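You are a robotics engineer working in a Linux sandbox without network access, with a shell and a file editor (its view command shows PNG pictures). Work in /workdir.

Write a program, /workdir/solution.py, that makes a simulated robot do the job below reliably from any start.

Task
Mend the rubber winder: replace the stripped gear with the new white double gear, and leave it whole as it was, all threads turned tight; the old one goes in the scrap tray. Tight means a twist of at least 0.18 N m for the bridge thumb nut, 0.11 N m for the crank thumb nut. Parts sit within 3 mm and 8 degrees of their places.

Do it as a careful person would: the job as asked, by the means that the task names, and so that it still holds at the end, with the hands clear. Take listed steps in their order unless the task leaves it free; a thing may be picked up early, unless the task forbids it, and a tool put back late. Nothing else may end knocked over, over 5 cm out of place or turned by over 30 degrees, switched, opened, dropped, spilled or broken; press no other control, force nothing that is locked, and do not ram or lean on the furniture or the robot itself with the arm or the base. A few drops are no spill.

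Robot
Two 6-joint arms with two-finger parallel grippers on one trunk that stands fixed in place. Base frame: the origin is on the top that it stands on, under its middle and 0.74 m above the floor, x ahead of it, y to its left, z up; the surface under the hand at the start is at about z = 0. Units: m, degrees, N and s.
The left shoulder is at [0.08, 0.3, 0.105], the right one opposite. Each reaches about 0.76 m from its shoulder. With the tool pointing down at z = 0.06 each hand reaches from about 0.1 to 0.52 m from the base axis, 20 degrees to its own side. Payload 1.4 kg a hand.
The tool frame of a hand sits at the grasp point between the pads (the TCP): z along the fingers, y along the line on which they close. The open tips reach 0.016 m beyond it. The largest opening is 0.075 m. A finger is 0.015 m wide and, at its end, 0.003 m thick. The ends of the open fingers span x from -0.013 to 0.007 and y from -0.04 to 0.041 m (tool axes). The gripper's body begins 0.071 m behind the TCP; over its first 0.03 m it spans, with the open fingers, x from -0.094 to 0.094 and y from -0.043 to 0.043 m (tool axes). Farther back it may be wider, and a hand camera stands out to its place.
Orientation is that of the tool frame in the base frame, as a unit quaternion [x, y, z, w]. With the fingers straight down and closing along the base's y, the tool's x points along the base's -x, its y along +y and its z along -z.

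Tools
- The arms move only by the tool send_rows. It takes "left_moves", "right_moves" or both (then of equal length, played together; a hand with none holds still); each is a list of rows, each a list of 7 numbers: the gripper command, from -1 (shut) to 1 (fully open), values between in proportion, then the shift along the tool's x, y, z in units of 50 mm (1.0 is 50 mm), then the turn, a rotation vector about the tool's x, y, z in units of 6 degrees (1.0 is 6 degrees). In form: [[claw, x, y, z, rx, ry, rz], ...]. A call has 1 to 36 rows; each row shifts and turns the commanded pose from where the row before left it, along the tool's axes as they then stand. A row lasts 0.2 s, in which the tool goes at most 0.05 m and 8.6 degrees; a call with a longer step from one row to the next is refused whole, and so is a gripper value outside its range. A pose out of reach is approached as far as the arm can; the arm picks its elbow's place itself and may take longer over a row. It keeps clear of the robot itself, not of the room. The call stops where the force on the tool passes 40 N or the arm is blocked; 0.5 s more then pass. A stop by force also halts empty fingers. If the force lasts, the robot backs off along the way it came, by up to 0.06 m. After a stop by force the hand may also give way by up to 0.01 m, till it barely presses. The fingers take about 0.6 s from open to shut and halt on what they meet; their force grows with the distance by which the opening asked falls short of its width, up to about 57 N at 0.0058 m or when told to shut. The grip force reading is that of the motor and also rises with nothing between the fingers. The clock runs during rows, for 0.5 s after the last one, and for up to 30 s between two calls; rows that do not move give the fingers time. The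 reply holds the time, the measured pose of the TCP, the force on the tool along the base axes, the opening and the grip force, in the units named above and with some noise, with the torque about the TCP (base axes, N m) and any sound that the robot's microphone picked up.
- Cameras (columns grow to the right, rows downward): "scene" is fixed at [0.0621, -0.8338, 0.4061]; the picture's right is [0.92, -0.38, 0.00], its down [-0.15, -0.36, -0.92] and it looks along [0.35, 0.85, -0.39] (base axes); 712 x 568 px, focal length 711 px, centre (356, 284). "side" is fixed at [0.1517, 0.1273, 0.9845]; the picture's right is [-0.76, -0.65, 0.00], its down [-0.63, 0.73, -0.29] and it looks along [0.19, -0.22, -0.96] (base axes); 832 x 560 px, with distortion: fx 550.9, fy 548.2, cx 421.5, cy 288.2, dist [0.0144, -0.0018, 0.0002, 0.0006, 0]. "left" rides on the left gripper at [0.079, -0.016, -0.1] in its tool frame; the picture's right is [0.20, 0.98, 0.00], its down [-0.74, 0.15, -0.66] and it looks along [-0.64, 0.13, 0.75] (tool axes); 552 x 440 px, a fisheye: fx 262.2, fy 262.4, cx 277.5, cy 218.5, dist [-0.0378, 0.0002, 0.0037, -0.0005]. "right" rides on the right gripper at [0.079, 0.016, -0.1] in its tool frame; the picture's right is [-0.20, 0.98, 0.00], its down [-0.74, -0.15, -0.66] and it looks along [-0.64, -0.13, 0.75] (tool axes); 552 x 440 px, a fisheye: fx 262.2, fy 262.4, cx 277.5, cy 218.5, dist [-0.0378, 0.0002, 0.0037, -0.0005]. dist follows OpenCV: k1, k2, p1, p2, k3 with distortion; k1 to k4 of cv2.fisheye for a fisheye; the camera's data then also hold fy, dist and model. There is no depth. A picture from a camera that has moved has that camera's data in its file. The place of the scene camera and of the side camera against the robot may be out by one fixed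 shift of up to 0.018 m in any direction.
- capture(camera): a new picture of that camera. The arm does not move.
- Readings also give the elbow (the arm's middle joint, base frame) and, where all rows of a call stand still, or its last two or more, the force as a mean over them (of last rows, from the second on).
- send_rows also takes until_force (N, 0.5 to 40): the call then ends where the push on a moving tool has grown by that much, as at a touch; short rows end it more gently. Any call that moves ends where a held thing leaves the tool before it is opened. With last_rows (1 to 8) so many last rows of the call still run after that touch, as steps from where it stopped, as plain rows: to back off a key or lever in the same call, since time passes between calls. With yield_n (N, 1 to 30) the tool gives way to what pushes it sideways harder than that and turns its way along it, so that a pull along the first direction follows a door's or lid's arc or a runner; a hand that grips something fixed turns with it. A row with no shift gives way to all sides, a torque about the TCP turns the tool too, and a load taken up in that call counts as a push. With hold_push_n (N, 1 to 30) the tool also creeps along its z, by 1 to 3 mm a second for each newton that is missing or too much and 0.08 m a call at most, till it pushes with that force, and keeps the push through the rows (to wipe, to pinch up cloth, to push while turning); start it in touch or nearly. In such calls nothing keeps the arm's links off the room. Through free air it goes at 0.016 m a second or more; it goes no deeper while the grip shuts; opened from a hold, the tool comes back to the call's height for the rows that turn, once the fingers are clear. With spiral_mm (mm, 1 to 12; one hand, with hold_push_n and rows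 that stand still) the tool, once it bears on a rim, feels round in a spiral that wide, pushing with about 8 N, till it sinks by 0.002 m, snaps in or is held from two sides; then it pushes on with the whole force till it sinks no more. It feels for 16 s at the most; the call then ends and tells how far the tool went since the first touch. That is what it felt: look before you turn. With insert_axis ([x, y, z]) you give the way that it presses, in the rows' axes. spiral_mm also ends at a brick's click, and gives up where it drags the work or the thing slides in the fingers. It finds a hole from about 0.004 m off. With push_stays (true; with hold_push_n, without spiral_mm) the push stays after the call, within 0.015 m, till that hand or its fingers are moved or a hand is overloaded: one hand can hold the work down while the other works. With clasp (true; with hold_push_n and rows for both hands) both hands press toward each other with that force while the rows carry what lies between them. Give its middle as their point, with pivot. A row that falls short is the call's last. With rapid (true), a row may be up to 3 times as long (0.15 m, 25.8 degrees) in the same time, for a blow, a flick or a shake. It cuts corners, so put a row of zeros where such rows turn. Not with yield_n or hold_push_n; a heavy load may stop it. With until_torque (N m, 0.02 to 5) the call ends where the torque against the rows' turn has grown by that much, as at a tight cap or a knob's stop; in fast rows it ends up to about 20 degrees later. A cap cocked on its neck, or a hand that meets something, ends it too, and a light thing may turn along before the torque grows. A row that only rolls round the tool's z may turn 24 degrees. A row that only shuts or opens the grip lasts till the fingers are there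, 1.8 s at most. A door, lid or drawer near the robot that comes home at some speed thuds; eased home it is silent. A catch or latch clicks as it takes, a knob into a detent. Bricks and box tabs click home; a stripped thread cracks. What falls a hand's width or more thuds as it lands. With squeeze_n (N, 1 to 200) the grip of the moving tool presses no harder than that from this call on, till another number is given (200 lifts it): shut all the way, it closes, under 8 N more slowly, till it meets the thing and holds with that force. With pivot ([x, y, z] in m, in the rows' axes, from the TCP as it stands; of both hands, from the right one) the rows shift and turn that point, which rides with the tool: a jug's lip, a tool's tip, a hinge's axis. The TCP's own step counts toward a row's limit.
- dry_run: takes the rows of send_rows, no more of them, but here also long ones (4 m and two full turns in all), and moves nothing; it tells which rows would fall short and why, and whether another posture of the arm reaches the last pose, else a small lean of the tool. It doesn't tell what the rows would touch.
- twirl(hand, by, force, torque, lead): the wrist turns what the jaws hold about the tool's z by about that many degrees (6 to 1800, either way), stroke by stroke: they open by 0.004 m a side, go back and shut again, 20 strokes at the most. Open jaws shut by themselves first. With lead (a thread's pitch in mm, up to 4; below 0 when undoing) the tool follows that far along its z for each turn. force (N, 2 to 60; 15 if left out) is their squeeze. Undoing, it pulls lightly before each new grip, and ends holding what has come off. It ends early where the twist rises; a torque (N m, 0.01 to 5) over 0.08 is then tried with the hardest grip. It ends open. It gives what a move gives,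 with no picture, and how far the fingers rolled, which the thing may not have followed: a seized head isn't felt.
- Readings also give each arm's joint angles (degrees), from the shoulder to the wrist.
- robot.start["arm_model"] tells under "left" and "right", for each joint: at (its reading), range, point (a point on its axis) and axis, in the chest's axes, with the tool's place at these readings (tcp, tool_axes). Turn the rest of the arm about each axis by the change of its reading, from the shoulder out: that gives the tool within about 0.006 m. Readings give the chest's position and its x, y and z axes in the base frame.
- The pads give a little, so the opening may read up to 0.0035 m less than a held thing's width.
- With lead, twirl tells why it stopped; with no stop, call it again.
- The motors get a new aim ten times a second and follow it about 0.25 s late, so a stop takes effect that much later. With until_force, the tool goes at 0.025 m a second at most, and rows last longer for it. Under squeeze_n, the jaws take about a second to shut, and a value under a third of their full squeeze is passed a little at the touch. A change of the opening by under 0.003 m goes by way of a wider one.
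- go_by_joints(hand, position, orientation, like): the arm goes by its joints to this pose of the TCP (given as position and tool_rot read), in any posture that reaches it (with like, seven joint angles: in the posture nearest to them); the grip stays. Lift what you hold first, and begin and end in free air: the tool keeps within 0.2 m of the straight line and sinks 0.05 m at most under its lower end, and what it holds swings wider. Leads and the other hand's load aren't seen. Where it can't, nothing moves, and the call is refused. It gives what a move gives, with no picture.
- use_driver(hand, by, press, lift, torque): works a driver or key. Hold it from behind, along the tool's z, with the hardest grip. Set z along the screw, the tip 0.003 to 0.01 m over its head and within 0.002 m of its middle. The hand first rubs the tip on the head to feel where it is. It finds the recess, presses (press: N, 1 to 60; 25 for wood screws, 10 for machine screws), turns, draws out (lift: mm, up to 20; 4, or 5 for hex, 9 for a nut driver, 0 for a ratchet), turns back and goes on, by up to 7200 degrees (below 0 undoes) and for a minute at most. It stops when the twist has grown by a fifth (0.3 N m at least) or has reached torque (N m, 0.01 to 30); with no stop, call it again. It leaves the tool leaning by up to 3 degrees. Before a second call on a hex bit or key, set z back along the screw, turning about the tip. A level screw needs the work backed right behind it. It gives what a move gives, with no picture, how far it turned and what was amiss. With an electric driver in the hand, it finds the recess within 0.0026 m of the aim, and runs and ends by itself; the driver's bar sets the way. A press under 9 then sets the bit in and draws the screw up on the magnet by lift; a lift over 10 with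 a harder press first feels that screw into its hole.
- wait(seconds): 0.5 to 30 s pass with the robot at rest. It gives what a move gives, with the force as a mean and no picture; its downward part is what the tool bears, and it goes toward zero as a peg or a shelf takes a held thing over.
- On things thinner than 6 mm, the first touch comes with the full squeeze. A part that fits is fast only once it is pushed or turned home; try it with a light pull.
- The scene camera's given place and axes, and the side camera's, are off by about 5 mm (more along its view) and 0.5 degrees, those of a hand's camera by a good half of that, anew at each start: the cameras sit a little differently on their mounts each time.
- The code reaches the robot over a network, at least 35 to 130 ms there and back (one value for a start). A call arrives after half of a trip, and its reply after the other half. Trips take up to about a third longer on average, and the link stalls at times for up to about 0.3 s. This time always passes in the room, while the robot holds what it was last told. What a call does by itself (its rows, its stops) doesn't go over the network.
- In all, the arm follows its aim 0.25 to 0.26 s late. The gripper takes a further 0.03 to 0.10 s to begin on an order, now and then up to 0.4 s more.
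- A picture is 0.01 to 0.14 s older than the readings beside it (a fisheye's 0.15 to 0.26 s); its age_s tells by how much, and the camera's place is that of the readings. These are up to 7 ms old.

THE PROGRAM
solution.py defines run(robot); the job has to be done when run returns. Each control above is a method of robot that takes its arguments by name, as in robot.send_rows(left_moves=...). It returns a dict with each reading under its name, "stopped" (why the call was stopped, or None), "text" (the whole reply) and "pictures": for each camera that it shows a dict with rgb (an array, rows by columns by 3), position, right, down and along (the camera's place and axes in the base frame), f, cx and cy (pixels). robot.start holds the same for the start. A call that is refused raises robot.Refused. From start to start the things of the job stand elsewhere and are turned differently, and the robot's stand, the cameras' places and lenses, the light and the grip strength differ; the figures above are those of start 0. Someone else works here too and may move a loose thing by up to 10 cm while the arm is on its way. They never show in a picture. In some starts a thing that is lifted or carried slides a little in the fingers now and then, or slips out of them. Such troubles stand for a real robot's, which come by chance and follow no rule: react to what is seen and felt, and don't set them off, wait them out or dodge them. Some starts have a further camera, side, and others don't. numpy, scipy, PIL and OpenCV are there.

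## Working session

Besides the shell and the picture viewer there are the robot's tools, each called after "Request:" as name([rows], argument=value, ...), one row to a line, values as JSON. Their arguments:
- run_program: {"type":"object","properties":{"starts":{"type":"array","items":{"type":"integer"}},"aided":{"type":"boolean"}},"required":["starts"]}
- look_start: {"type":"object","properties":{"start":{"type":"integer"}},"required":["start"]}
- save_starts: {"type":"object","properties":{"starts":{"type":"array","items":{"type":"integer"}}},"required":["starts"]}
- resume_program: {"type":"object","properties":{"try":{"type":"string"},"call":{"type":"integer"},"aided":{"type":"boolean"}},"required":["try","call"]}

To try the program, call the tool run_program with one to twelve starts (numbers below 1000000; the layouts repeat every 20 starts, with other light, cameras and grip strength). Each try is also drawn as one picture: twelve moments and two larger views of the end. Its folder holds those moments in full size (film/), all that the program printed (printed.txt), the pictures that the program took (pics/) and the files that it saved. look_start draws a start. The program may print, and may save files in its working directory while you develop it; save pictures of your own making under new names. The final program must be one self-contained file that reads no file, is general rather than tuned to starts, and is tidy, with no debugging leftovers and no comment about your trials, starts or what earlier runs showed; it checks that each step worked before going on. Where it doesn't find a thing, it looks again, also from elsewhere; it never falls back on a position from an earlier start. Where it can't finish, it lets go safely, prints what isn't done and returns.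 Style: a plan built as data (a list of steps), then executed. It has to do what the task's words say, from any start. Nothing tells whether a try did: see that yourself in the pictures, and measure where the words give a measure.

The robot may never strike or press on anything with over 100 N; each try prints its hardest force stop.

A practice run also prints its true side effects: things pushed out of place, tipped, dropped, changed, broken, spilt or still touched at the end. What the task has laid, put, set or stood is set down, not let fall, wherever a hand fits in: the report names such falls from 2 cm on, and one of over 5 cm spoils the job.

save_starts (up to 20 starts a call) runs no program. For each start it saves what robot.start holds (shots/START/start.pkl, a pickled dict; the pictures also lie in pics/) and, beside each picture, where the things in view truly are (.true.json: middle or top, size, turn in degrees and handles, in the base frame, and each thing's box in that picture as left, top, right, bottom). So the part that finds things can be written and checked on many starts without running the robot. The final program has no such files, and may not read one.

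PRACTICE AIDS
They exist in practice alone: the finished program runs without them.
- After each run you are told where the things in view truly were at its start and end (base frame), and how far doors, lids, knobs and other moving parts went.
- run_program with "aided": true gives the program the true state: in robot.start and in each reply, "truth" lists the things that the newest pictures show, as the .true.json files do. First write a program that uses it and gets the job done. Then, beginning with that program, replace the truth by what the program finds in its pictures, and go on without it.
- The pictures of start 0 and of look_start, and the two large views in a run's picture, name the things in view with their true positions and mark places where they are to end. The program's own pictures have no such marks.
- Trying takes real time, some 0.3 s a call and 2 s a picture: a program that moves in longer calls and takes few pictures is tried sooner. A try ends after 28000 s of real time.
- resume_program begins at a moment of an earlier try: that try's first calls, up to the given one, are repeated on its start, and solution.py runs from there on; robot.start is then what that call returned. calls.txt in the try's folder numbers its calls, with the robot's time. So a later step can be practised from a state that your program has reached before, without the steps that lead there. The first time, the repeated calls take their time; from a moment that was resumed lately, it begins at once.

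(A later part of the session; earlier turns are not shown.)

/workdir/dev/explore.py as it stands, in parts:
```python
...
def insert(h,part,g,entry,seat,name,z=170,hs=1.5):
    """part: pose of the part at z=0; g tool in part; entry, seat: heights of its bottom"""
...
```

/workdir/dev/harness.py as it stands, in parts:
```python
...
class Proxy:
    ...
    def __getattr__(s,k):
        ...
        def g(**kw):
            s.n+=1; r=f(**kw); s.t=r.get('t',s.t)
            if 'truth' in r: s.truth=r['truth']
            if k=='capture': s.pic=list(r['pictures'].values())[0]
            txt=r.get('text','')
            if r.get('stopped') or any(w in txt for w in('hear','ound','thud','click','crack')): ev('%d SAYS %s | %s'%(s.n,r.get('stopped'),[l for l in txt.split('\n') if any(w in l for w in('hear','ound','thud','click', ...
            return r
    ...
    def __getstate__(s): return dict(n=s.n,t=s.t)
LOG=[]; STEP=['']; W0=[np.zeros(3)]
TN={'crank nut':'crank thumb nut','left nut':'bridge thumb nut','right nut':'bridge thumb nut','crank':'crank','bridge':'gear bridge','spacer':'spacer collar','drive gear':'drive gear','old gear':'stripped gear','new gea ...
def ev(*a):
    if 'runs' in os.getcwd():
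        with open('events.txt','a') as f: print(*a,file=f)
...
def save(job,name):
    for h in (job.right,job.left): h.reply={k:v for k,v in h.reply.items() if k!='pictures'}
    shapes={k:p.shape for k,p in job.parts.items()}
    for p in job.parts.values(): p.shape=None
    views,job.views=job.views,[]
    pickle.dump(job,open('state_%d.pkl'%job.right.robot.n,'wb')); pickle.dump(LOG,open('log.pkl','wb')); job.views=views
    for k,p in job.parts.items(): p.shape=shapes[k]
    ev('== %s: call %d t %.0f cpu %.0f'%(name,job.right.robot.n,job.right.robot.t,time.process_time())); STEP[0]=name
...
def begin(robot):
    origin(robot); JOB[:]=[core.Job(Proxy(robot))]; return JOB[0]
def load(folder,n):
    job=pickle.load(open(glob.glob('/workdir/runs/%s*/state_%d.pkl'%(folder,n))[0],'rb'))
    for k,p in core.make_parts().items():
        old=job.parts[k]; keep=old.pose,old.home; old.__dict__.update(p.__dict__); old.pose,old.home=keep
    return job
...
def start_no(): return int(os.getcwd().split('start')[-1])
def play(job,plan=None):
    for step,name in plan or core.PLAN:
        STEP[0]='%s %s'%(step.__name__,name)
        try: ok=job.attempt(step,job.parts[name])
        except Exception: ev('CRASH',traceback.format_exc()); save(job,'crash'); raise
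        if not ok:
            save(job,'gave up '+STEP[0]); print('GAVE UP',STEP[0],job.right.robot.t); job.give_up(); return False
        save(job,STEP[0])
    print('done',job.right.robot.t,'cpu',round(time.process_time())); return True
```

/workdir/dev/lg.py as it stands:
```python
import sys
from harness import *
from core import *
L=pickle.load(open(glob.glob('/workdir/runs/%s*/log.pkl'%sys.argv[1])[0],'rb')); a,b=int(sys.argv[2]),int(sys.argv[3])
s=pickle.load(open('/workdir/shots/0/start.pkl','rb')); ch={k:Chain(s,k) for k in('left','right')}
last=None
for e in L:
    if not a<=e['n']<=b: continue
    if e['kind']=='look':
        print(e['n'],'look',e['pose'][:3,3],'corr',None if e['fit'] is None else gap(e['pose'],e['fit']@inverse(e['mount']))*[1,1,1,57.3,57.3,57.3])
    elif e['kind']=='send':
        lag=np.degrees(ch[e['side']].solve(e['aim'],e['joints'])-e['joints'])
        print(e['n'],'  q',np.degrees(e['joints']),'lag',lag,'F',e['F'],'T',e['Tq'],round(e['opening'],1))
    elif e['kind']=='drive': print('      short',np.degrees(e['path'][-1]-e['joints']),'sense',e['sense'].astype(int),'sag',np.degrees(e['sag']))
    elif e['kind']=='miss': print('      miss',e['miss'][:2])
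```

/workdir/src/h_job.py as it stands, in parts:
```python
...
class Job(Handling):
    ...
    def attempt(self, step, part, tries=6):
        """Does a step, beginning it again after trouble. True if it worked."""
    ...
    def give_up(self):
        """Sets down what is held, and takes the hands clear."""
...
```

```bash
cd /workdir/dev; python - <<'E'
s=open('harness.py').read()
s=s.replace("""            s.n+=1; r=f(**kw); s.t=r.get('t',s.t)
""","""            if k=='send_rows' and DROP and JOB:
                key=[x for x in kw if x.endswith('_moves')][0]; h=getattr(JOB[0],key[:-6]); rows=kw[key]
                if h.load and STEP[0] in DROP:
                    if DROP[STEP[0]]<len(rows):
                        i=max(1,DROP.pop(STEP[0])); op=min(1,(h.opening+9)/37.5-1)
                        rows=rows[:i]+[[op]+r[1:] for r in rows[i:i+2]]+[[op]+[0.0]*6]*2+[[-1.0]+[0.0]*6]*2
                        s.n+=1; r=f(**dict(kw,**{key:rows[-36:]})); r['stopped']='test drop'; s.t=r['t']; ev(s.n,'TEST DROP',h.load.name); return r
                    DROP[STEP[0]]-=len(rows)
            if s.t>LIMIT[0]: raise TimeoutError('practice limit')
            s.n+=1; r=f(**kw); s.t=r.get('t',s.t)
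""")
s=s.replace("LOG=[]; STEP","DROP={}; LIMIT=[1e9]; LOG=[]; STEP")
s=s.replace("def play(job,plan=None):","def play(job,plan=None,total=2300,each=650):")
s=s.replace("""        try: ok=job.attempt(step,job.parts[name])
""","""        LIMIT[0]=min(total,job.right.robot.t+each)
        try: ok=job.attempt(step,job.parts[name])
        except TimeoutError: save(job,'timeout '+STEP[0]); print('TIMEOUT',STEP[0],job.right.robot.t); return False
""")
s=s.replace("job.give_up(); return False","LIMIT[0]=1e9; job.give_up(); return False")
open('harness.py','w').write(s)
E
cat > /workdir/solution.py <<'E'
import sys; sys.path.insert(0,'/workdir/dev')
from harness import *
DROPS={3:{'park crank nut':14,'park spacer':12},6:{'park_on_peg crank':22},7:{'make_trestle left nut':16,'park drive gear':34},
 8:{'park_on_trestles bridge':20,'put_on spacer':12},10:{'park old gear':18,'put_on drive gear':12},12:{'put_on new gear':20,'put_on right nut':18},13:{'park spacer':20,'put_on bridge':14,'put_on crank':14}}
def run(robot):
    DROP.update(DROPS.get(start_no(),{}))
    job=begin(robot); play(job,total=1900,each=520)
E
```

```text
(no output)
```

Request:
run_program(starts=[1,4,5,9,15,3,6,7,8,10,12,13], aided=true)

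```text
start 1: the program ran to its end; ended at 781 s after 322 calls; force stops 0; side effects: winder nut0 is still touched; picture: runs/020_start1/film.png
truly, at the start (base frame, m): pinion middle [0.355, -0.02, 0.068], turned -90.0 degrees; white double gear middle [0.328, -0.324, 0.019], turned -54.0 degrees; drive gear middle [0.355, -0.1, 0.082], turned -90.0 degrees; gear bridge middle [0.355, -0.071, 0.086], turned -90.0 degrees; crank middle [0.355, -0.074, 0.115], turned -90.0 degrees; bridge thumb nut middle [0.355, 0.006, 0.096], turned -90.0 degrees; bridge thumb nut middle [0.355, -0.148, 0.096], turned -90.0 degrees; crank thumb nut middle [0.355, -0.1, 0.123], turned -90.0 degrees; stripped gear middle [0.355, -0.06, 0.063], turned -90.0 degrees; scrap tray top [0.325, 0.26, 0.013], turned -90.0 degrees; scrap tray middle [0.325, 0.26, 0.022], turned -90.0 degrees; winder frame middle [0.355, -0.07, 0.071], turned -90.0 degrees; winder board middle [0.395, -0.07, 0.014], turned -90.0 degrees; ring weight middle [0.335, -0.61, 0.01], turned -90.0 degrees; ring weight middle [0.27, -0.61, 0.01], turned -90.0 degrees; winder leaflet middle [0.685, -0.07, 0.133], turned -90.0 degrees
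truly, at the end (base frame, m): pinion middle [0.355, -0.02, 0.068], turned -90.0 degrees; white double gear middle [0.328, -0.324, 0.019], turned -54.0 degrees; drive gear middle [0.355, -0.1, 0.082], turned -90.0 degrees; gear bridge middle [0.355, -0.071, 0.087], turned -90.0 degrees; crank middle [0.326, 0.124, 0.035], turned -91.0 degrees; bridge thumb nut middle [0.355, 0.006, 0.102], turned 74.0 degrees; bridge thumb nut middle [0.355, -0.148, 0.096], turned -90.0 degrees; crank thumb nut middle [0.234, -0.131, 0.016], turned 70.0 degrees; stripped gear middle [0.355, -0.06, 0.063], turned -90.0 degrees; scrap tray top [0.325, 0.26, 0.013], turned -90.0 degrees; scrap tray middle [0.325, 0.26, 0.022], turned -90.0 degrees; winder frame middle [0.355, -0.07, 0.071], turned -90.0 degrees; winder board middle [0.395, -0.07, 0.014], turned -90.0 degrees; winder leaflet middle [0.685, -0.07, 0.133], turned -90.0 degrees
Trouble: the right arm was stopped: stopped in row 11 (right hand): the held thing left the tool; the commanded pose is now the measured one.
Trouble: the right arm was stopped: stopped in row 10 (right hand): the held thing left the tool; the commanded pose is now the measured one.
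Trouble: the right arm was stopped: stopped in row 10 (right hand): the held thing left the tool; the commanded pose is now the measured one.
Trouble: the right arm was stopped: stopped in row 9 (right hand): the held thing left the tool; the commanded pose is now the measured one.
TIMEOUT timeout unscrew left nut 781.0

start 4: the program ran to its end; ended at 1086 s after 413 calls; force stops 0; side effects: none; picture: runs/020_start4/film.png
truly, at the start (base frame, m): pinion middle [0.305, -0.12, 0.068], turned -90.0 degrees; white double gear middle [0.197, -0.257, 0.019], turned 137.0 degrees; drive gear middle [0.305, -0.2, 0.082], turned -90.0 degrees; gear bridge middle [0.305, -0.171, 0.086], turned -90.0 degrees; crank middle [0.305, -0.174, 0.115], turned -90.0 degrees; bridge thumb nut middle [0.305, -0.094, 0.096], turned -90.0 degrees; bridge thumb nut middle [0.305, -0.248, 0.096], turned -90.0 degrees; crank thumb nut middle [0.305, -0.2, 0.123], turned -90.0 degrees; stripped gear middle [0.305, -0.16, 0.063], turned -90.0 degrees; scrap tray top [0.275, 0.16, 0.013], turned -90.0 degrees; winder board middle [0.345, -0.17, 0.014], turned -90.0 degrees; winder frame middle [0.305, -0.17, 0.071], turned -90.0 degrees; scrap tray middle [0.275, 0.16, 0.022], turned -90.0 degrees; winder leaflet middle [0.635, -0.17, 0.133], turned -90.0 degrees; ring weight middle [0.285, -0.71, 0.01], turned -90.0 degrees
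truly, at the end (base frame, m): pinion middle [0.305, -0.12, 0.068], turned -90.0 degrees; white double gear middle [0.197, -0.257, 0.019], turned 138.0 degrees; drive gear middle [0.319, -0.39, 0.038], turned -130.0 degrees; spacer collar middle [0.201, -0.149, 0.014], turned -112.0 degrees; gear bridge middle [0.397, -0.314, 0.026], turned 179.0 degrees; crank middle [0.274, 0.025, 0.035], turned -90.0 degrees; bridge thumb nut middle [0.446, -0.312, 0.016], turned -171.0 degrees; bridge thumb nut middle [0.345, -0.311, 0.016], turned -49.0 degrees; crank thumb nut middle [0.391, -0.25, 0.016], turned 35.0 degrees; stripped gear middle [0.204, -0.048, 0.019], turned -101.0 degrees; scrap tray top [0.275, 0.16, 0.013], turned -90.0 degrees; scrap tray middle [0.275, 0.16, 0.022], turned -90.0 degrees; winder frame middle [0.305, -0.17, 0.071], turned -90.0 degrees; winder board middle [0.345, -0.17, 0.014], turned -90.0 degrees; ring weight middle [0.285, -0.71, 0.01], turned -90.0 degrees; ring weight middle [0.22, -0.71, 0.01], turned -90.0 degrees
Trouble: the jaws missed the new gear.
Trouble: the jaws missed the new gear.
Trouble: the right hand does not get to its place.
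Trouble: the jaws missed the new gear.
Trouble: the jaws missed the new gear.
Trouble: the jaws missed the new gear.
GAVE UP gave up put_on new gear 1081.7

start 5: the program ran to its end; ended at 1896 s after 769 calls; force stops 0; side effects: none; picture: runs/020_start5/film.png
truly, at the start (base frame, m): pinion middle [0.355, -0.12, 0.068], turned -90.0 degrees; white double gear middle [0.249, -0.399, 0.019], turned -125.0 degrees; drive gear middle [0.355, -0.2, 0.082], turned -90.0 degrees; gear bridge middle [0.355, -0.171, 0.086], turned -90.0 degrees; crank middle [0.355, -0.174, 0.115], turned -90.0 degrees; bridge thumb nut middle [0.355, -0.094, 0.096], turned -90.0 degrees; bridge thumb nut middle [0.355, -0.248, 0.096], turned -90.0 degrees; crank thumb nut middle [0.355, -0.2, 0.123], turned -90.0 degrees; stripped gear middle [0.355, -0.16, 0.063], turned -90.0 degrees; scrap tray top [0.325, 0.16, 0.013], turned -90.0 degrees; winder frame middle [0.355, -0.17, 0.071], turned -90.0 degrees; winder board middle [0.395, -0.17, 0.014], turned -90.0 degrees; scrap tray middle [0.325, 0.16, 0.022], turned -90.0 degrees; winder leaflet middle [0.685, -0.17, 0.133], turned -90.0 degrees; ring weight middle [0.335, -0.71, 0.01], turned -90.0 degrees; ring weight middle [0.27, -0.71, 0.01], turned -90.0 degrees
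truly, at the end (base frame, m): pinion middle [0.355, -0.12, 0.068], turned -110.0 degrees; white double gear middle [0.355, -0.16, 0.063], turned -12.0 degrees; drive gear middle [0.355, -0.2, 0.082], turned -91.0 degrees; gear bridge middle [0.355, -0.171, 0.086], turned -90.0 degrees; crank middle [0.355, -0.174, 0.115], turned -91.0 degrees; bridge thumb nut middle [0.355, -0.094, 0.096], turned 39.0 degrees; bridge thumb nut middle [0.355, -0.248, 0.096], turned 47.0 degrees; crank thumb nut middle [0.355, -0.2, 0.123], turned 44.0 degrees; stripped gear middle [0.317, 0.165, 0.023], turned -81.0 degrees; scrap tray top [0.325, 0.16, 0.013], turned -90.0 degrees; winder frame middle [0.355, -0.17, 0.071], turned -90.0 degrees; winder board middle [0.395, -0.17, 0.014], turned -90.0 degrees; scrap tray middle [0.325, 0.16, 0.022], turned -90.0 degrees; ring weight middle [0.335, -0.71, 0.01], turned -90.0 degrees; ring weight middle [0.27, -0.71, 0.01], turned -90.0 degrees; bare wing panel middle [0.139, -0.695, 0.014], turned 90.0 degrees
Trouble: the crank does not go onto its pin.
Trouble: the crank does not go onto its pin.
Trouble: the crank does not go onto its pin.
Trouble: the crank does not go onto its pin.
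Trouble: the old gear is not where it was.
done 1896.4 cpu 307

start 9: the program ran to its end; ended at 1578 s after 634 calls; force stops 0; side effects: none; picture: runs/020_start9/film.png
truly, at the start (base frame, m): pinion middle [0.355, -0.17, 0.068], turned -90.0 degrees; white double gear middle [0.326, -0.377, 0.019], turned 69.0 degrees; drive gear middle [0.355, -0.25, 0.082], turned -90.0 degrees; gear bridge middle [0.355, -0.221, 0.086], turned -90.0 degrees; crank middle [0.355, -0.224, 0.115], turned -90.0 degrees; bridge thumb nut middle [0.355, -0.144, 0.096], turned -90.0 degrees; bridge thumb nut middle [0.355, -0.298, 0.096], turned -90.0 degrees; crank thumb nut middle [0.355, -0.25, 0.123], turned -90.0 degrees; stripped gear middle [0.355, -0.21, 0.063], turned -90.0 degrees; scrap tray top [0.325, 0.11, 0.013], turned -90.0 degrees; winder frame middle [0.355, -0.22, 0.071], turned -90.0 degrees; winder board middle [0.395, -0.22, 0.014], turned -90.0 degrees; scrap tray middle [0.325, 0.11, 0.022], turned -90.0 degrees; winder leaflet middle [0.685, -0.22, 0.133], turned -90.0 degrees
truly, at the end (base frame, m): pinion middle [0.355, -0.169, 0.068], turned -109.0 degrees; white double gear middle [0.355, -0.209, 0.063], turned 168.0 degrees; drive gear middle [0.355, -0.249, 0.082], turned -91.0 degrees; gear bridge middle [0.355, -0.22, 0.086], turned -90.0 degrees; crank middle [0.356, -0.224, 0.115], turned -91.0 degrees; bridge thumb nut middle [0.355, -0.143, 0.096], turned -42.0 degrees; bridge thumb nut middle [0.355, -0.297, 0.096], turned 40.0 degrees; crank thumb nut middle [0.355, -0.249, 0.123], turned 36.0 degrees; stripped gear middle [0.327, 0.109, 0.023], turned -89.0 degrees; scrap tray top [0.325, 0.11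, 0.013], turned -90.0 degrees; winder frame middle [0.355, -0.219, 0.071], turned -90.0 degrees; winder board middle [0.395, -0.22, 0.014], turned -90.0 degrees; scrap tray middle [0.325, 0.11, 0.022], turned -90.0 degrees; ring weight middle [0.335, -0.76, 0.01], turned -90.0 degrees; ring weight middle [0.27, -0.76, 0.01], turned -90.0 degrees; winder leaflet middle [0.685, -0.22, 0.133], turned -90.0 degrees
done 1577.5 cpu 256

start 15: the program ran to its end; ended at 1683 s after 736 calls; force stops 0; side effects: none; picture: runs/020_start15/film.png
truly, at the start (base frame, m): pinion middle [0.305, -0.02, 0.068], turned -90.0 degrees; white double gear middle [0.307, -0.319, 0.019], turned -168.0 degrees; drive gear middle [0.305, -0.1, 0.082], turned -90.0 degrees; gear bridge middle [0.305, -0.071, 0.086], turned -90.0 degrees; crank middle [0.305, -0.074, 0.115], turned -90.0 degrees; bridge thumb nut middle [0.305, 0.006, 0.096], turned -90.0 degrees; bridge thumb nut middle [0.305, -0.148, 0.096], turned -90.0 degrees; crank thumb nut middle [0.305, -0.1, 0.123], turned -90.0 degrees; stripped gear middle [0.305, -0.06, 0.063], turned -90.0 degrees; scrap tray top [0.275, 0.26, 0.013], turned -90.0 degrees; scrap tray middle [0.275, 0.26, 0.022], turned -90.0 degrees; winder board middle [0.345, -0.07, 0.014], turned -90.0 degrees; winder frame middle [0.305, -0.07, 0.071], turned -90.0 degrees; winder leaflet middle [0.635, -0.07, 0.133], turned -90.0 degrees; ring weight middle [0.285, -0.61, 0.01], turned -90.0 degrees; ring weight middle [0.22, -0.61, 0.01], turned -90.0 degrees
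truly, at the end (base frame, m): pinion middle [0.305, -0.02, 0.068], turned -90.0 degrees; white double gear middle [0.306, -0.06, 0.063], turned -87.0 degrees; drive gear middle [0.306, -0.1, 0.082], turned -92.0 degrees; gear bridge middle [0.305, -0.071, 0.086], turned -90.0 degrees; crank middle [0.339, -0.273, 0.028], turned -178.0 degrees; bridge thumb nut middle [0.305, 0.006, 0.096], turned 29.0 degrees; bridge thumb nut middle [0.306, -0.148, 0.096], turned -4.0 degrees; crank thumb nut middle [0.415, -0.103, 0.016], turned 26.0 degrees; stripped gear middle [0.206, 0.048, 0.019], turned -92.0 degrees; scrap tray top [0.275, 0.26, 0.013], turned -90.0 degrees; scrap tray middle [0.275, 0.26, 0.022], turned -90.0 degrees; ring weight middle [0.285, -0.61, 0.01], turned -90.0 degrees; ring weight middle [0.22, -0.61, 0.01], turned -90.0 degrees; ring weight middle [0.285, -0.675, 0.01], turned -90.0 degrees; winder frame middle [0.305, -0.07, 0.071], turned -90.0 degrees; ring weight middle [0.22, -0.675, 0.01], turned -90.0 degrees
Trouble: the right nut has slipped out.
Trouble: the crank does not go onto its pin.
Trouble: the crank does not go onto its pin.
Trouble: the crank does not go onto its pin.
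Trouble: the crank does not go onto its pin.
Trouble: the crank does not go onto its pin.
Trouble: the crank does not go onto its pin.
GAVE UP gave up put_on crank 1646.2

start 3: the program ran to its end; ended at 1198 s after 389 calls; force stops 0; side effects: none; picture: runs/020_start3/film.png
truly, at the start (base frame, m): pinion middle [0.355, -0.12, 0.068], turned -90.0 degrees; white double gear middle [0.228, -0.278, 0.019], turned 159.0 degrees; drive gear middle [0.355, -0.2, 0.082], turned -90.0 degrees; gear bridge middle [0.355, -0.171, 0.086], turned -90.0 degrees; crank middle [0.355, -0.174, 0.115], turned -90.0 degrees; bridge thumb nut middle [0.355, -0.094, 0.096], turned -90.0 degrees; bridge thumb nut middle [0.355, -0.248, 0.096], turned -90.0 degrees; crank thumb nut middle [0.355, -0.2, 0.123], turned -90.0 degrees; stripped gear middle [0.355, -0.16, 0.063], turned -90.0 degrees; scrap tray top [0.325, 0.16, 0.013], turned -90.0 degrees; winder frame middle [0.355, -0.17, 0.071], turned -90.0 degrees; winder board middle [0.395, -0.17, 0.014], turned -90.0 degrees; scrap tray middle [0.325, 0.16, 0.022], turned -90.0 degrees; winder leaflet middle [0.685, -0.17, 0.133], turned -90.0 degrees; ring weight middle [0.335, -0.71, 0.01], turned -90.0 degrees
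truly, at the end (base frame, m): pinion middle [0.355, -0.12, 0.068], turned -90.0 degrees; white double gear middle [0.228, -0.278, 0.019], turned 159.0 degrees; drive gear middle [0.355, -0.2, 0.082], turned -90.0 degrees; spacer collar middle [0.298, -0.158, 0.014], turned -102.0 degrees; gear bridge middle [0.452, -0.309, 0.026], turned 179.0 degrees; crank middle [0.324, 0.025, 0.035], turned -90.0 degrees; bridge thumb nut middle [0.505, -0.311, 0.016], turned 14.0 degrees; bridge thumb nut middle [0.405, -0.309, 0.016], turned -74.0 degrees; crank thumb nut middle [0.384, -0.362, 0.016], turned 14.0 degrees; stripped gear middle [0.355, -0.16, 0.063], turned -90.0 degrees; scrap tray top [0.325, 0.16, 0.013], turned -90.0 degrees; scrap tray middle [0.325, 0.16, 0.022], turned -90.0 degrees; winder frame middle [0.355, -0.17, 0.071], turned -90.0 degrees; winder board middle [0.395, -0.17, 0.014], turned -90.0 degrees; ring weight middle [0.27, -0.71, 0.01], turned -90.0 degrees; ring weight middle [0.335, -0.71, 0.01], turned -90.0 degrees
Trouble: the crank nut has slipped out.
Trouble: the spacer has slipped out.
Trouble: the spacer is not where it was.
Trouble: the jaws missed the spacer.
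Trouble: the spacer cannot be gripped where it lies.
Trouble: the spacer cannot be gripped where it lies.
Trouble: the spacer cannot be gripped where it lies.
GAVE UP gave up park spacer 1194.3

start 6: the program ran to its end; ended at 1672 s after 699 calls; force stops 0; side effects: none; picture: runs/020_start6/film.png
truly, at the start (base frame, m): pinion middle [0.355, -0.12, 0.068], turned -90.0 degrees; white double gear middle [0.232, -0.269, 0.019], turned 118.0 degrees; drive gear middle [0.355, -0.2, 0.082], turned -90.0 degrees; gear bridge middle [0.355, -0.171, 0.086], turned -90.0 degrees; crank middle [0.355, -0.174, 0.115], turned -90.0 degrees; bridge thumb nut middle [0.355, -0.094, 0.096], turned -90.0 degrees; bridge thumb nut middle [0.355, -0.248, 0.096], turned -90.0 degrees; crank thumb nut middle [0.355, -0.2, 0.123], turned -90.0 degrees; stripped gear middle [0.355, -0.16, 0.063], turned -90.0 degrees; scrap tray top [0.325, 0.16, 0.013], turned -90.0 degrees; winder frame middle [0.355, -0.17, 0.071], turned -90.0 degrees; winder board middle [0.395, -0.17, 0.014], turned -90.0 degrees; scrap tray middle [0.325, 0.16, 0.022], turned -90.0 degrees; winder leaflet middle [0.685, -0.17, 0.133], turned -90.0 degrees; glider wing board middle [0.36, -0.075, -0.093], turned -90.0 degrees; ring weight middle [0.335, -0.71, 0.01], turned -90.0 degrees
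truly, at the end (base frame, m): pinion middle [0.354, -0.12, 0.068], turned -90.0 degrees; white double gear middle [0.355, -0.16, 0.063], turned -162.0 degrees; drive gear middle [0.355, -0.2, 0.082], turned -91.0 degrees; gear bridge middle [0.354, -0.171, 0.086], turned -90.0 degrees; crank middle [0.355, -0.174, 0.115], turned -91.0 degrees; bridge thumb nut middle [0.354, -0.094, 0.096], turned 36.0 degrees; bridge thumb nut middle [0.355, -0.248, 0.096], turned 82.0 degrees; crank thumb nut middle [0.355, -0.2, 0.123], turned 41.0 degrees; stripped gear middle [0.322, 0.163, 0.023], turned -81.0 degrees; scrap tray top [0.325, 0.16, 0.013], turned -90.0 degrees; winder frame middle [0.355, -0.17, 0.071], turned -90.0 degrees; scrap tray middle [0.325, 0.16, 0.022], turned -90.0 degrees; winder board middle [0.395, -0.17, 0.014], turned -90.0 degrees; ring weight middle [0.335, -0.71, 0.01], turned -90.0 degrees; ring weight middle [0.27, -0.71, 0.01], turned -90.0 degrees; bare wing panel middle [0.139, -0.695, 0.014], turned 90.0 degrees
Trouble: the crank has slipped out.
done 1671.5 cpu 270

start 7: the program ran to its end; ended at 1780 s after 706 calls; force stops 0; side effects: none; picture: runs/020_start7/film.png
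truly, at the start (base frame, m): pinion middle [0.355, -0.12, 0.068], turned -90.0 degrees; white double gear middle [0.287, -0.331, 0.019], turned 16.0 degrees; drive gear middle [0.355, -0.2, 0.082], turned -90.0 degrees; gear bridge middle [0.355, -0.171, 0.086], turned -90.0 degrees; crank middle [0.355, -0.174, 0.115], turned -90.0 degrees; bridge thumb nut middle [0.355, -0.094, 0.096], turned -90.0 degrees; bridge thumb nut middle [0.355, -0.248, 0.096], turned -90.0 degrees; crank thumb nut middle [0.355, -0.2, 0.123], turned -90.0 degrees; stripped gear middle [0.355, -0.16, 0.063], turned -90.0 degrees; scrap tray top [0.325, 0.16, 0.013], turned -90.0 degrees; winder frame middle [0.355, -0.17, 0.071], turned -90.0 degrees; winder board middle [0.395, -0.17, 0.014], turned -90.0 degrees; scrap tray middle [0.325, 0.16, 0.022], turned -90.0 degrees; winder leaflet middle [0.685, -0.17, 0.133], turned -90.0 degrees; ring weight middle [0.335, -0.71, 0.01], turned -90.0 degrees
truly, at the end (base frame, m): pinion middle [0.355, -0.119, 0.068], turned -90.0 degrees; white double gear middle [0.355, -0.159, 0.063], turned 92.0 degrees; drive gear middle [0.355, -0.199, 0.082], turned -92.0 degrees; gear bridge middle [0.355, -0.17, 0.086], turned -90.0 degrees; crank middle [0.355, -0.173, 0.115], turned -92.0 degrees; bridge thumb nut middle [0.355, -0.093, 0.096], turned 5.0 degrees; bridge thumb nut middle [0.355, -0.247, 0.096], turned -16.0 degrees; crank thumb nut middle [0.355, -0.199, 0.123], turned 22.0 degrees; stripped gear middle [0.325, 0.162, 0.023], turned -82.0 degrees; scrap tray top [0.325, 0.16, 0.013], turned -90.0 degrees; winder frame middle [0.355, -0.169, 0.071], turned -90.0 degrees; scrap tray middle [0.325, 0.16, 0.022], turned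 -90.0 degrees; winder board middle [0.395, -0.17, 0.014], turned -90.0 degrees; ring weight middle [0.335, -0.71, 0.01], turned -90.0 degrees; ring weight middle [0.27, -0.71, 0.01], turned -90.0 degrees; bare wing panel middle [0.139, -0.695, 0.014], turned 90.0 degrees
Trouble: the left nut has slipped out.
Trouble: the drive gear has slipped out.
done 1779.8 cpu 294

start 8: the program ran to its end; ended at 917 s after 303 calls; force stops 0; side effects: none; picture: runs/020_start8/film.png
truly, at the start (base frame, m): pinion middle [0.355, -0.12, 0.068], turned -90.0 degrees; white double gear middle [0.23, -0.365, 0.019], turned -125.0 degrees; drive gear middle [0.355, -0.2, 0.082], turned -90.0 degrees; gear bridge middle [0.355, -0.171, 0.086], turned -90.0 degrees; crank middle [0.355, -0.174, 0.115], turned -90.0 degrees; bridge thumb nut middle [0.355, -0.094, 0.096], turned -90.0 degrees; bridge thumb nut middle [0.355, -0.248, 0.096], turned -90.0 degrees; crank thumb nut middle [0.355, -0.2, 0.123], turned -90.0 degrees; stripped gear middle [0.355, -0.16, 0.063], turned -90.0 degrees; scrap tray top [0.325, 0.16, 0.013], turned -90.0 degrees; winder frame middle [0.355, -0.17, 0.071], turned -90.0 degrees; winder board middle [0.395, -0.17, 0.014], turned -90.0 degrees; scrap tray middle [0.325, 0.16, 0.022], turned -90.0 degrees; winder leaflet middle [0.688, -0.176, 0.133], turned -90.0 degrees; ring weight middle [0.335, -0.71, 0.01], turned -90.0 degrees; ring weight middle [0.27, -0.71, 0.01], turned -90.0 degrees
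truly, at the end (base frame, m): pinion middle [0.355, -0.12, 0.068], turned -90.0 degrees; white double gear middle [0.23, -0.365, 0.019], turned -125.0 degrees; drive gear middle [0.355, -0.2, 0.082], turned -89.0 degrees; spacer collar middle [0.355, -0.16, 0.078], turned -88.0 degrees; gear bridge middle [0.429, -0.229, 0.012], turned -89.0 degrees; crank middle [0.326, 0.025, 0.035], turned -90.0 degrees; bridge thumb nut middle [0.493, -0.311, 0.016], turned 23.0 degrees; bridge thumb nut middle [0.392, -0.307, 0.016], turned -103.0 degrees; crank thumb nut middle [0.234, -0.159, 0.016], turned 68.0 degrees; stripped gear middle [0.355, -0.16, 0.063], turned -89.0 degrees; scrap tray top [0.325, 0.16, 0.013], turned -90.0 degrees; scrap tray middle [0.325, 0.16, 0.022], turned -90.0 degrees; winder frame middle [0.355, -0.17, 0.071], turned -90.0 degrees; winder board middle [0.395, -0.17, 0.014], turned -90.0 degrees; ring weight middle [0.335, -0.71, 0.01], turned -90.0 degrees; ring weight middle [0.27, -0.71, 0.01], turned -90.0 degrees
Trouble: the bridge has slipped out.
Trouble: the jaws missed the bridge.
Trouble: the jaws missed the bridge.
Trouble: the jaws missed the bridge.
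Trouble: the jaws missed the bridge.
Trouble: the jaws missed the bridge.
GAVE UP gave up park_on_trestles bridge 912.3

start 10: the program ran to its end; ended at 448 s after 171 calls; force stops 0; side effects: none; picture: runs/020_start10/film.png
truly, at the start (base frame, m): pinion middle [0.305, -0.12, 0.068], turned -90.0 degrees; white double gear middle [0.318, -0.362, 0.019], turned 99.0 degrees; drive gear middle [0.305, -0.2, 0.082], turned -90.0 degrees; gear bridge middle [0.305, -0.171, 0.086], turned -90.0 degrees; crank middle [0.305, -0.174, 0.115], turned -90.0 degrees; bridge thumb nut middle [0.305, -0.094, 0.096], turned -90.0 degrees; bridge thumb nut middle [0.305, -0.248, 0.096], turned -90.0 degrees; crank thumb nut middle [0.305, -0.2, 0.123], turned -90.0 degrees; stripped gear middle [0.305, -0.16, 0.063], turned -90.0 degrees; scrap tray top [0.275, 0.16, 0.013], turned -90.0 degrees; winder board middle [0.345, -0.17, 0.014], turned -90.0 degrees; winder frame middle [0.305, -0.17, 0.071], turned -90.0 degrees; scrap tray middle [0.275, 0.16, 0.022], turned -90.0 degrees; winder leaflet middle [0.635, -0.17, 0.133], turned -90.0 degrees; ring weight middle [0.285, -0.71, 0.01], turned -90.0 degrees
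truly, at the end (base frame, m): pinion middle [0.305, -0.12, 0.068], turned -90.0 degrees; white double gear middle [0.318, -0.362, 0.019], turned 99.0 degrees; drive gear middle [0.305, -0.2, 0.082], turned -90.0 degrees; gear bridge middle [0.305, -0.171, 0.087], turned -90.0 degrees; crank middle [0.275, 0.025, 0.035], turned -90.0 degrees; bridge thumb nut middle [0.448, -0.378, 0.016], turned -11.0 degrees; bridge thumb nut middle [0.305, -0.248, 0.096], turned -90.0 degrees; crank thumb nut middle [0.436, -0.189, 0.016], turned 40.0 degrees; stripped gear middle [0.305, -0.16, 0.063], turned -90.0 degrees; scrap tray top [0.275, 0.16, 0.013], turned -90.0 degrees; scrap tray middle [0.275, 0.16, 0.022], turned -90.0 degrees; winder frame middle [0.305, -0.17, 0.071], turned -90.0 degrees; winder board middle [0.345, -0.17, 0.014], turned -90.0 degrees; ring weight middle [0.285, -0.71, 0.01], turned -90.0 degrees; ring weight middle [0.22, -0.71, 0.01], turned -90.0 degrees; bare wing panel middle [0.089, -0.695, 0.014], turned 90.0 degrees
Trouble: something is in the way of the left nut.
Trouble: the left nut does not come free.
Trouble: something is in the way of the left nut.
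Trouble: the left nut does not come free.
Trouble: something is in the way of the left nut.
Trouble: the left nut does not come free.
GAVE UP gave up make_trestle left nut 430.2

start 12: the program ran to its end; ended at 1425 s after 518 calls; force stops 0; side effects: winder case was pushed out of place; picture: runs/020_start12/film.png
truly, at the start (base frame, m): pinion middle [0.355, -0.12, 0.068], turned -90.0 degrees; white double gear middle [0.237, -0.364, 0.019], turned 10.0 degrees; drive gear middle [0.355, -0.2, 0.082], turned -90.0 degrees; gear bridge middle [0.355, -0.171, 0.086], turned -90.0 degrees; crank middle [0.355, -0.174, 0.115], turned -90.0 degrees; bridge thumb nut middle [0.355, -0.094, 0.096], turned -90.0 degrees; bridge thumb nut middle [0.355, -0.248, 0.096], turned -90.0 degrees; crank thumb nut middle [0.355, -0.2, 0.123], turned -90.0 degrees; stripped gear middle [0.355, -0.16, 0.063], turned -90.0 degrees; scrap tray top [0.325, 0.16, 0.013], turned -90.0 degrees; winder frame middle [0.355, -0.17, 0.071], turned -90.0 degrees; winder board middle [0.395, -0.17, 0.014], turned -90.0 degrees; scrap tray middle [0.325, 0.16, 0.022], turned -90.0 degrees; winder leaflet middle [0.685, -0.17, 0.133], turned -90.0 degrees; ring weight middle [0.335, -0.71, 0.01], turned -90.0 degrees; ring weight middle [0.27, -0.71, 0.01], turned -90.0 degrees
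truly, at the end (base frame, m): pinion middle [0.369, -0.209, 0.068], turned -82.0 degrees; white double gear middle [0.375, -0.248, 0.063], turned 135.0 degrees; drive gear middle [0.38, -0.288, 0.082], turned -82.0 degrees; gear bridge middle [0.376, -0.259, 0.087], turned -82.0 degrees; crank middle [0.324, 0.025, 0.035], turned -91.0 degrees; bridge thumb nut middle [0.486, -0.368, 0.016], turned 10.0 degrees; bridge thumb nut middle [0.228, -0.426, 0.022], turned -43.0 degrees; crank thumb nut middle [0.453, -0.321, 0.016], turned 147.0 degrees; stripped gear middle [0.254, -0.049, 0.019], turned -108.0 degrees; scrap tray top [0.325, 0.16, 0.013], turned -90.0 degrees; scrap tray middle [0.325, 0.16, 0.022], turned -90.0 degrees; winder frame middle [0.376, -0.258, 0.071], turned -82.0 degrees; winder board middle [0.395, -0.17, 0.014], turned -90.0 degrees; ring weight middle [0.27, -0.71, 0.01], turned -90.0 degrees; ring weight middle [0.335, -0.71, 0.01], turned -90.0 degrees; bare wing panel middle [0.139, -0.695, 0.014], turned 90.0 degrees
Trouble: the new gear has slipped out.
Trouble: the right nut has slipped out.
Trouble: the jaws missed the right nut.
Trouble: something is in the way of the right nut.
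Trouble: the right nut does not come free.
Trouble: the right arm was stopped: stopped in row 12 (right hand): the arm was blocked (forearm on something outside); the commanded pose is now the measured one.
Trouble: the right arm was stopped: stopped in row 6 (right hand): the arm was blocked (forearm on something outside); the commanded pose is now the measured one.
GAVE UP gave up put_on right nut 1389.5

start 13: the program ran to its end; ended at 1910 s after 740 calls; force stops 0; side effects: none; picture: runs/020_start13/film.png
truly, at the start (base frame, m): pinion middle [0.355, -0.12, 0.068], turned -90.0 degrees; white double gear middle [0.226, -0.324, 0.019], turned 76.0 degrees; drive gear middle [0.355, -0.2, 0.082], turned -90.0 degrees; gear bridge middle [0.355, -0.171, 0.086], turned -90.0 degrees; crank middle [0.355, -0.174, 0.115], turned -90.0 degrees; bridge thumb nut middle [0.355, -0.094, 0.096], turned -90.0 degrees; bridge thumb nut middle [0.355, -0.248, 0.096], turned -90.0 degrees; crank thumb nut middle [0.355, -0.2, 0.123], turned -90.0 degrees; stripped gear middle [0.355, -0.16, 0.063], turned -90.0 degrees; scrap tray top [0.325, 0.16, 0.013], turned -90.0 degrees; winder frame middle [0.355, -0.17, 0.071], turned -90.0 degrees; winder board middle [0.395, -0.17, 0.014], turned -90.0 degrees; scrap tray middle [0.325, 0.16, 0.022], turned -90.0 degrees; winder leaflet middle [0.687, -0.143, 0.133], turned -89.0 degrees; ring weight middle [0.335, -0.71, 0.01], turned -90.0 degrees; ring weight middle [0.27, -0.71, 0.01], turned -90.0 degrees
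truly, at the end (base frame, m): pinion middle [0.355, -0.12, 0.068], turned -90.0 degrees; white double gear middle [0.355, -0.16, 0.063], turned -162.0 degrees; drive gear middle [0.355, -0.2, 0.082], turned -90.0 degrees; gear bridge middle [0.355, -0.171, 0.086], turned -90.0 degrees; crank middle [0.33, 0.005, 0.028], turned -115.0 degrees; bridge thumb nut middle [0.355, -0.094, 0.096], turned 31.0 degrees; bridge thumb nut middle [0.355, -0.248, 0.096], turned -56.0 degrees; crank thumb nut middle [0.231, -0.202, 0.016], turned 57.0 degrees; stripped gear middle [0.253, -0.048, 0.019], turned -109.0 degrees; scrap tray top [0.325, 0.16, 0.013], turned -90.0 degrees; winder frame middle [0.355, -0.17, 0.071], turned -90.0 degrees; scrap tray middle [0.325, 0.16, 0.022], turned -90.0 degrees; winder board middle [0.395, -0.17, 0.014], turned -90.0 degrees; winder leaflet middle [0.687, -0.143, 0.133], turned -89.0 degrees
Trouble: the spacer has slipped out.
Trouble: the bridge has slipped out.
Trouble: the bridge does not go onto its pin.
Trouble: the crank has slipped out.
TIMEOUT timeout put_on crank 1910.3
```

```bash
cd /workdir; du -sh runs/020_start9; cat > dev/evs.sh <<'E'
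#!/bin/bash
# evs.sh run from to [width]
awk -v a=$2 -v b=$3 '($1+0>=a && $1+0<=b) || ($1=="==" && 0)' /workdir/runs/$1/events.txt | grep -v -E " miss | stroke | tighten " | cut -c1-${4:-150}
E
chmod +x dev/evs.sh; echo START1; grep -n -E "^==" runs/020_start1/events.txt | cut -c1-60; awk '$1+0>=95 && $1+0<=150' runs/020_start1/events.txt | grep -v " miss " | cut -c1-150 | head -60
```

```text
70M	runs/020_start9
START1
3:== survey new gear: call 19 t 49 cpu 25
23:== unscrew crank nut: call 57 t 182 cpu 34
29:== park crank nut: call 65 t 196 cpu 37
63:== park_on_peg crank: call 98 t 259 cpu 51
234:== timeout unscrew left nut: call 322 t 781 cpu 103
95 grasp crank [-29.3 170.3 8.4] y-0.0 t0.7 s0.62/0.62 slid [-0.0 0.0 0.0 0.2 0.0 0.0] op19.0 T[-29 168 9.5] y0 t0
98 match crank [-29.2 169.3 9.0] y-0.4 t0.0 s0.62 c1.0 T[-29 169 9.5] y-1 t0
98 match crank [-29.2 169.2 9.0] y-0.4 t0.0 s0.63 c1.0 T[-29 169 9.5] y-1 t0
101 match left nut [0.1 76.0 88.5] y-0.0 t0.0 s0.84 c1.0 T[0 76 89.0] y0 t0
104 stroke 0 twist 0.073 gf 26.2
107 stroke 1 twist 0.066 gf 11.6
109 stroke 2 twist 0.078 gf 9.1
111 stroke 3 twist 0.054 gf 11.1
114 stroke 4 twist 0.047 gf 10.2
116 stroke 5 twist 0.080 gf 10.7
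118 stroke 6 twist 0.036 gf 10.8
121 stroke 7 twist 0.025 gf 10.2
123 stroke 8 twist 0.057 gf 10.7
125 stroke 9 twist 0.064 gf 10.8
128 stroke 10 twist 0.019 gf 10.1
131 big correction [1.1 0.7 3.6 0.7 -0.4 0.5]
131 match left nut [0.2 76.6 94.5] y-0.0 t0.0 s0.91 c1.0 T[0 76 95.0] y135 t0
133 match left nut [0.2 76.7 94.5] y-0.0 t0.0 s0.92 c1.0 T[0 76 95.0] y135 t0
136 match left nut [0.4 76.5 94.5] y-0.0 t0.1 s0.94 cNone T[0 76 95.0] y135 t0
139 stroke 0 twist 0.246 gf 22.4
143 match left nut [0.1 76.3 94.5] y-0.0 t0.1 s0.92 c1.0 T[0 76 95.0] y-86 t0
148 match left nut [0.1 76.3 94.5] y-0.0 t0.1 s0.89 c1.0 T[0 76 95.0] y-86 t0
150 match left nut [0.1 76.3 94.5] y-0.0 t0.1 s0.91 c1.0 T[0 76 95.0] y-86 t0
```

```bash
cd /workdir; awk '$1+0>=150 && $1+0<=215' runs/020_start1/events.txt | grep -v " miss " | cut -c1-130 | head -34; cd dev; python lg.py 020_start1 134 142 | cut -c1-190
```

```text
150 match left nut [0.1 76.3 94.5] y-0.0 t0.1 s0.91 c1.0 T[0 76 95.0] y-86 t0
153 match left nut [0.1 76.4 94.5] y-0.0 t0.2 s0.96 cNone T[0 76 95.0] y-86 t0
156 stroke 0 twist 0.401 gf 25.0
160 match left nut [0.1 76.3 94.5] y-0.0 t0.2 s0.89 c1.0 T[0 76 95.0] y38 t0
163 match left nut [0.1 76.4 94.5] y-0.0 t0.3 s0.93 cNone T[0 76 95.0] y38 t0
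166 stroke 0 twist 0.367 gf 25.6
170 match left nut [0.1 76.3 94.5] y-0.0 t0.3 s0.88 c0.97 T[0 76 95.0] y38 t0
173 match left nut [0.1 76.4 94.5] y-0.0 t0.3 s0.92 cNone T[0 76 95.0] y38 t0
176 stroke 0 twist 0.228 gf 21.1
180 match left nut [0.1 76.3 94.5] y-0.0 t0.3 s0.95 c1.0 T[0 76 95.0] y165 t0
184 match left nut [0.1 76.3 94.5] y-0.0 t0.3 s0.95 c1.0 T[0 76 95.0] y165 t0
187 match left nut [0.1 76.4 94.5] y-0.0 t0.3 s0.95 cNone T[0 76 95.0] y165 t0
190 SAYS stopped in row 11 (right hand): the held thing left the tool; the commanded pose is now the measured one | []
190 TROUBLE the right arm was stopped: stopped in row 11 (right hand): the held thing left the tool; the commanded pose is now the
191 match crank [-29.3 169.3 9.0] y-0.8 t0.0 s0.68 c1.0 T[-29 169 9.5] y-1 t0
194 match left nut [0.0 76.1 94.5] y-0.0 t0.3 s0.84 c1.0 T[0 76 95.0] y163 t0
200 match left nut [-0.0 76.1 94.5] y-0.0 t0.3 s0.90 c1.0 T[0 76 95.0] y163 t0
206 match left nut [0.0 76.1 94.5] y-0.0 t0.3 s0.89 c1.0 T[0 76 95.0] y163 t0
212 match left nut [-0.0 76.0 94.5] y-0.0 t0.3 s0.91 c1.0 T[0 76 95.0] y163 t0
134   q [51.83 35.7  54.57 85.72 87.07 -1.96] lag [ 0.34 -0.04 -2.32  1.35 -0.2   0.2 ] F [-0.9, -1.5, -2.4] T [0.01, -0.05, -0.02] 24.7
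      short [-0.02  0.53 -1.2   0.48  0.01  0.08] sense [ 0 -1 -1  1  0  0] sag [ 0.35  0.43 -0.54  0.38 -0.21  0.12]
135 look [ -2.97  71.65 132.51] corr [ 0.63  1.02 -0.61  0.07 -0.09 -0.  ]
136   q [15.21 37.15 69.31 65.34 87.05 -1.65] lag [0.68 1.22 0.38 0.86 0.49 0.6 ] F [-0.2, -0.1, 1.2] T [0.04, 0.0, 0.02] 24.7
      short [ 0.07 -0.12  0.13 -0.02  0.11 -0.12] sense [1 1 1 1 1 1] sag [ 0.35  0.43 -0.54  0.38 -0.21  0.12]
137 look [ 160.58 -115.75   54.58] corr [-0.4  -1.36  4.08  0.72 -0.29 -0.  ]
      miss [0.44 1.39]
138   q [15.13 41.53 69.57 65.21 86.97 -1.81] lag [ 0.47  1.96 -0.67  0.45 -0.1   0.24] F [-4.6, -1.6, 1.6] T [-0.01, -0.01, 0.01] 24.7
      short [ 0.08  0.67 -0.26  0.13  0.07  0.16] sense [0 1 0 0 0 0] sag [ 0.37  0.38 -0.49  0.38 -0.17  0.08]
139   q [15.11 41.52 69.38 65.41 86.97 -1.83] lag [ 0.4   0.35 -0.22  0.12 -0.18  0.09] F [-2.1, -0.1, 0.1] T [0.0, 0.02, 0.0] 37.8
140   q [15.08 41.29 64.27 70.52 87.   -1.74] lag [ 0.41 -0.83 -0.25  0.46 -0.2  -0.01] F [-1.9, -0.9, -0.5] T [0.0, 0.0, 0.02] 37.8
      short [ 0.03 -0.21  0.85 -0.4  -0.03 -0.09] sense [ 0 -1 -1  1  0  0] sag [ 0.37  0.38 -0.49  0.38 -0.17  0.08]
141 look [ 157.3  -118.77   53.02] corr [ 0.01  1.   -1.32 -0.08  0.04  0.04]
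142   q [ 23.56  -3.74 108.63  68.52  88.73  94.55] lag [0.78 0.51 0.62 0.74 0.46 0.87] F [0.7, -1.0, 1.2] T [0.03, -0.01, 0.04] 39.8
      short [ 0.15 -0.8   0.39 -0.17  0.04  0.2 ] sense [1 1 1 1 1 1] sag [ 0.37  0.38 -0.49  0.38 -0.17  0.08]
```

```bash
cd /workdir/dev; sed -i "s#'/workdir/runs/%s\*/log.pkl'#'/workdir/runs/%s/log.pkl'#" lg.py; python lg.py 020_start1 134 141 | cut -c1-190;  python lg.py 020_start1 152 157 | cut -c1-190; grep -n "stroke 1[01]\|stroke 0" ../runs/020_start{9,5}/events.txt | head -12; sed -n 136,140p ../runs/020_start1/calls.txt | cut -c1-200
```

```text
134   q [44.82 43.72 45.85 86.19 87.52 -0.06] lag [ 0.1   0.93 -0.09 -0.19  0.12  0.02] F [-3.6, -3.1, -2.1] T [0.02, 0.01, 0.03] 39.9
      short [-0.03  0.14  0.1   0.02 -0.07 -0.03] sense [0 1 0 0 0 0] sag [ 0.09 -0.15 -0.23 -0.16  0.18  0.01]
135   q [44.71 43.89 45.47 86.46 87.37 -0.06] lag [ 0.23 -0.32  0.19 -0.47  0.35  0.05] F [-0.4, 0.4, -0.6] T [0.02, 0.03, 0.0] 25.1
136 look [ -0.27  75.07 114.25] corr [-0.55  0.09 -0.34 -0.04 -0.12  0.1 ]
137   q [44.69 43.45 46.03 85.98 87.39 -0.07] lag [ 0.14 -2.1   0.21 -0.53  0.17  0.06] F [2.0, 1.0, 0.3] T [0.01, -0.02, -0.02] 25.1
      short [ 0.02 -0.99 -0.31  0.22 -0.02  0.01] sense [ 0 -1  1 -1  0  0] sag [ 0.09 -0.15 -0.23 -0.16  0.18  0.01]
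138   q [39.22 34.48 61.98 84.32 88.57 99.47] lag [-0.17 -1.69  1.19 -0.67  0.54  0.97] F [3.3, 3.0, 1.6] T [-0.04, 0.05, 0.01] 36.6
139   q [ 51.22  34.19  62.27  84.68  86.99 -96.98] lag [-0.   -1.38  0.73 -0.88  0.92 -2.11] F [1.1, 3.6, 0.7] T [0.03, -0.11, -0.25] 24.6
140 look [ -5.21  80.07 113.46] corr [-0.5  -0.66 -0.43 -0.22  0.07 -0.54]
141   q [ 51.21  34.32  62.13  84.85  86.93 -97.14] lag [ 0.16 -0.3  -0.02 -0.38  0.25  0.23] F [-0.2, -0.4, -0.4] T [0.0, 0.04, -0.01] 39.6
152   q [45.05 44.46 45.06 86.35 88.11 -0.06] lag [ 0.23 -0.07  0.26 -0.31  0.42 -0.04] F [-2.8, -2.1, -0.5] T [0.02, 0.04, 0.0] 24.2
153 look [  0.69  76.1  111.79] corr [-0.44  0.42 -0.02  0.06 -0.03  0.04]
154   q [45.05 44.18 45.37 86.12 87.94 -0.05] lag [ 0.2  -1.98  0.51 -0.6   0.33  0.09] F [0.9, 0.5, 0.3] T [0.03, 0.04, 0.02] 24.2
      short [-0.   -1.06 -0.19  0.08  0.17 -0.01] sense [ 0 -1  1 -1  0  0] sag [ 0.17  0.03 -0.05 -0.09  0.15  0.06]
155   q [39.49 34.58 62.3  84.43 88.77 99.47] lag [-0.26 -1.6   1.13 -0.75  0.44  0.93] F [3.5, 2.7, 1.8] T [-0.01, 0.06, 0.01] 37.0
156   q [ 51.02  34.6   62.19  84.49  87.8  -96.23] lag [ 0.38 -1.6   1.07 -0.67  0.22 -2.89] F [2.6, 4.1, 1.9] T [-0.04, -0.07, -0.4] 24.8
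157 look [ -1.83  77.55 111.79] corr [ 0.53 -0.94 -0.61 -0.36 -0.08 -0.42]
../runs/020_start9/events.txt:10:26 stroke 0 twist 0.046 gf 37.4
../runs/020_start9/events.txt:20:50 stroke 10 twist 0.020 gf 16.7
../runs/020_start9/events.txt:61:99 stroke 0 twist 0.049 gf 32.0
../runs/020_start9/events.txt:71:123 stroke 10 twist 0.019 gf 22.2
../runs/020_start9/events.txt:93:148 stroke 0 twist 0.038 gf 33.3
../runs/020_start9/events.txt:103:172 stroke 10 twist 0.075 gf 16.6
../runs/020_start9/events.txt:104:174 stroke 11 twist 0.049 gf 16.0
../runs/020_start9/events.txt:307:399 stroke 0 twist -0.036 gf 15.3
../runs/020_start9/events.txt:317:423 stroke 10 twist -0.073 gf 10.0
../runs/020_start9/events.txt:318:425 stroke 11 twist -0.052 gf 15.1
../runs/020_start9/events.txt:372:489 stroke 0 twist -0.028 gf 16.3
../runs/020_start9/events.txt:382:513 stroke 10 twist -0.112 gf 17.6
136 386.4 s capture
137 388.4 s send_rows
138 391.2 s send_rows
139 395.5 s send_rows
140 395.6 s capture
```

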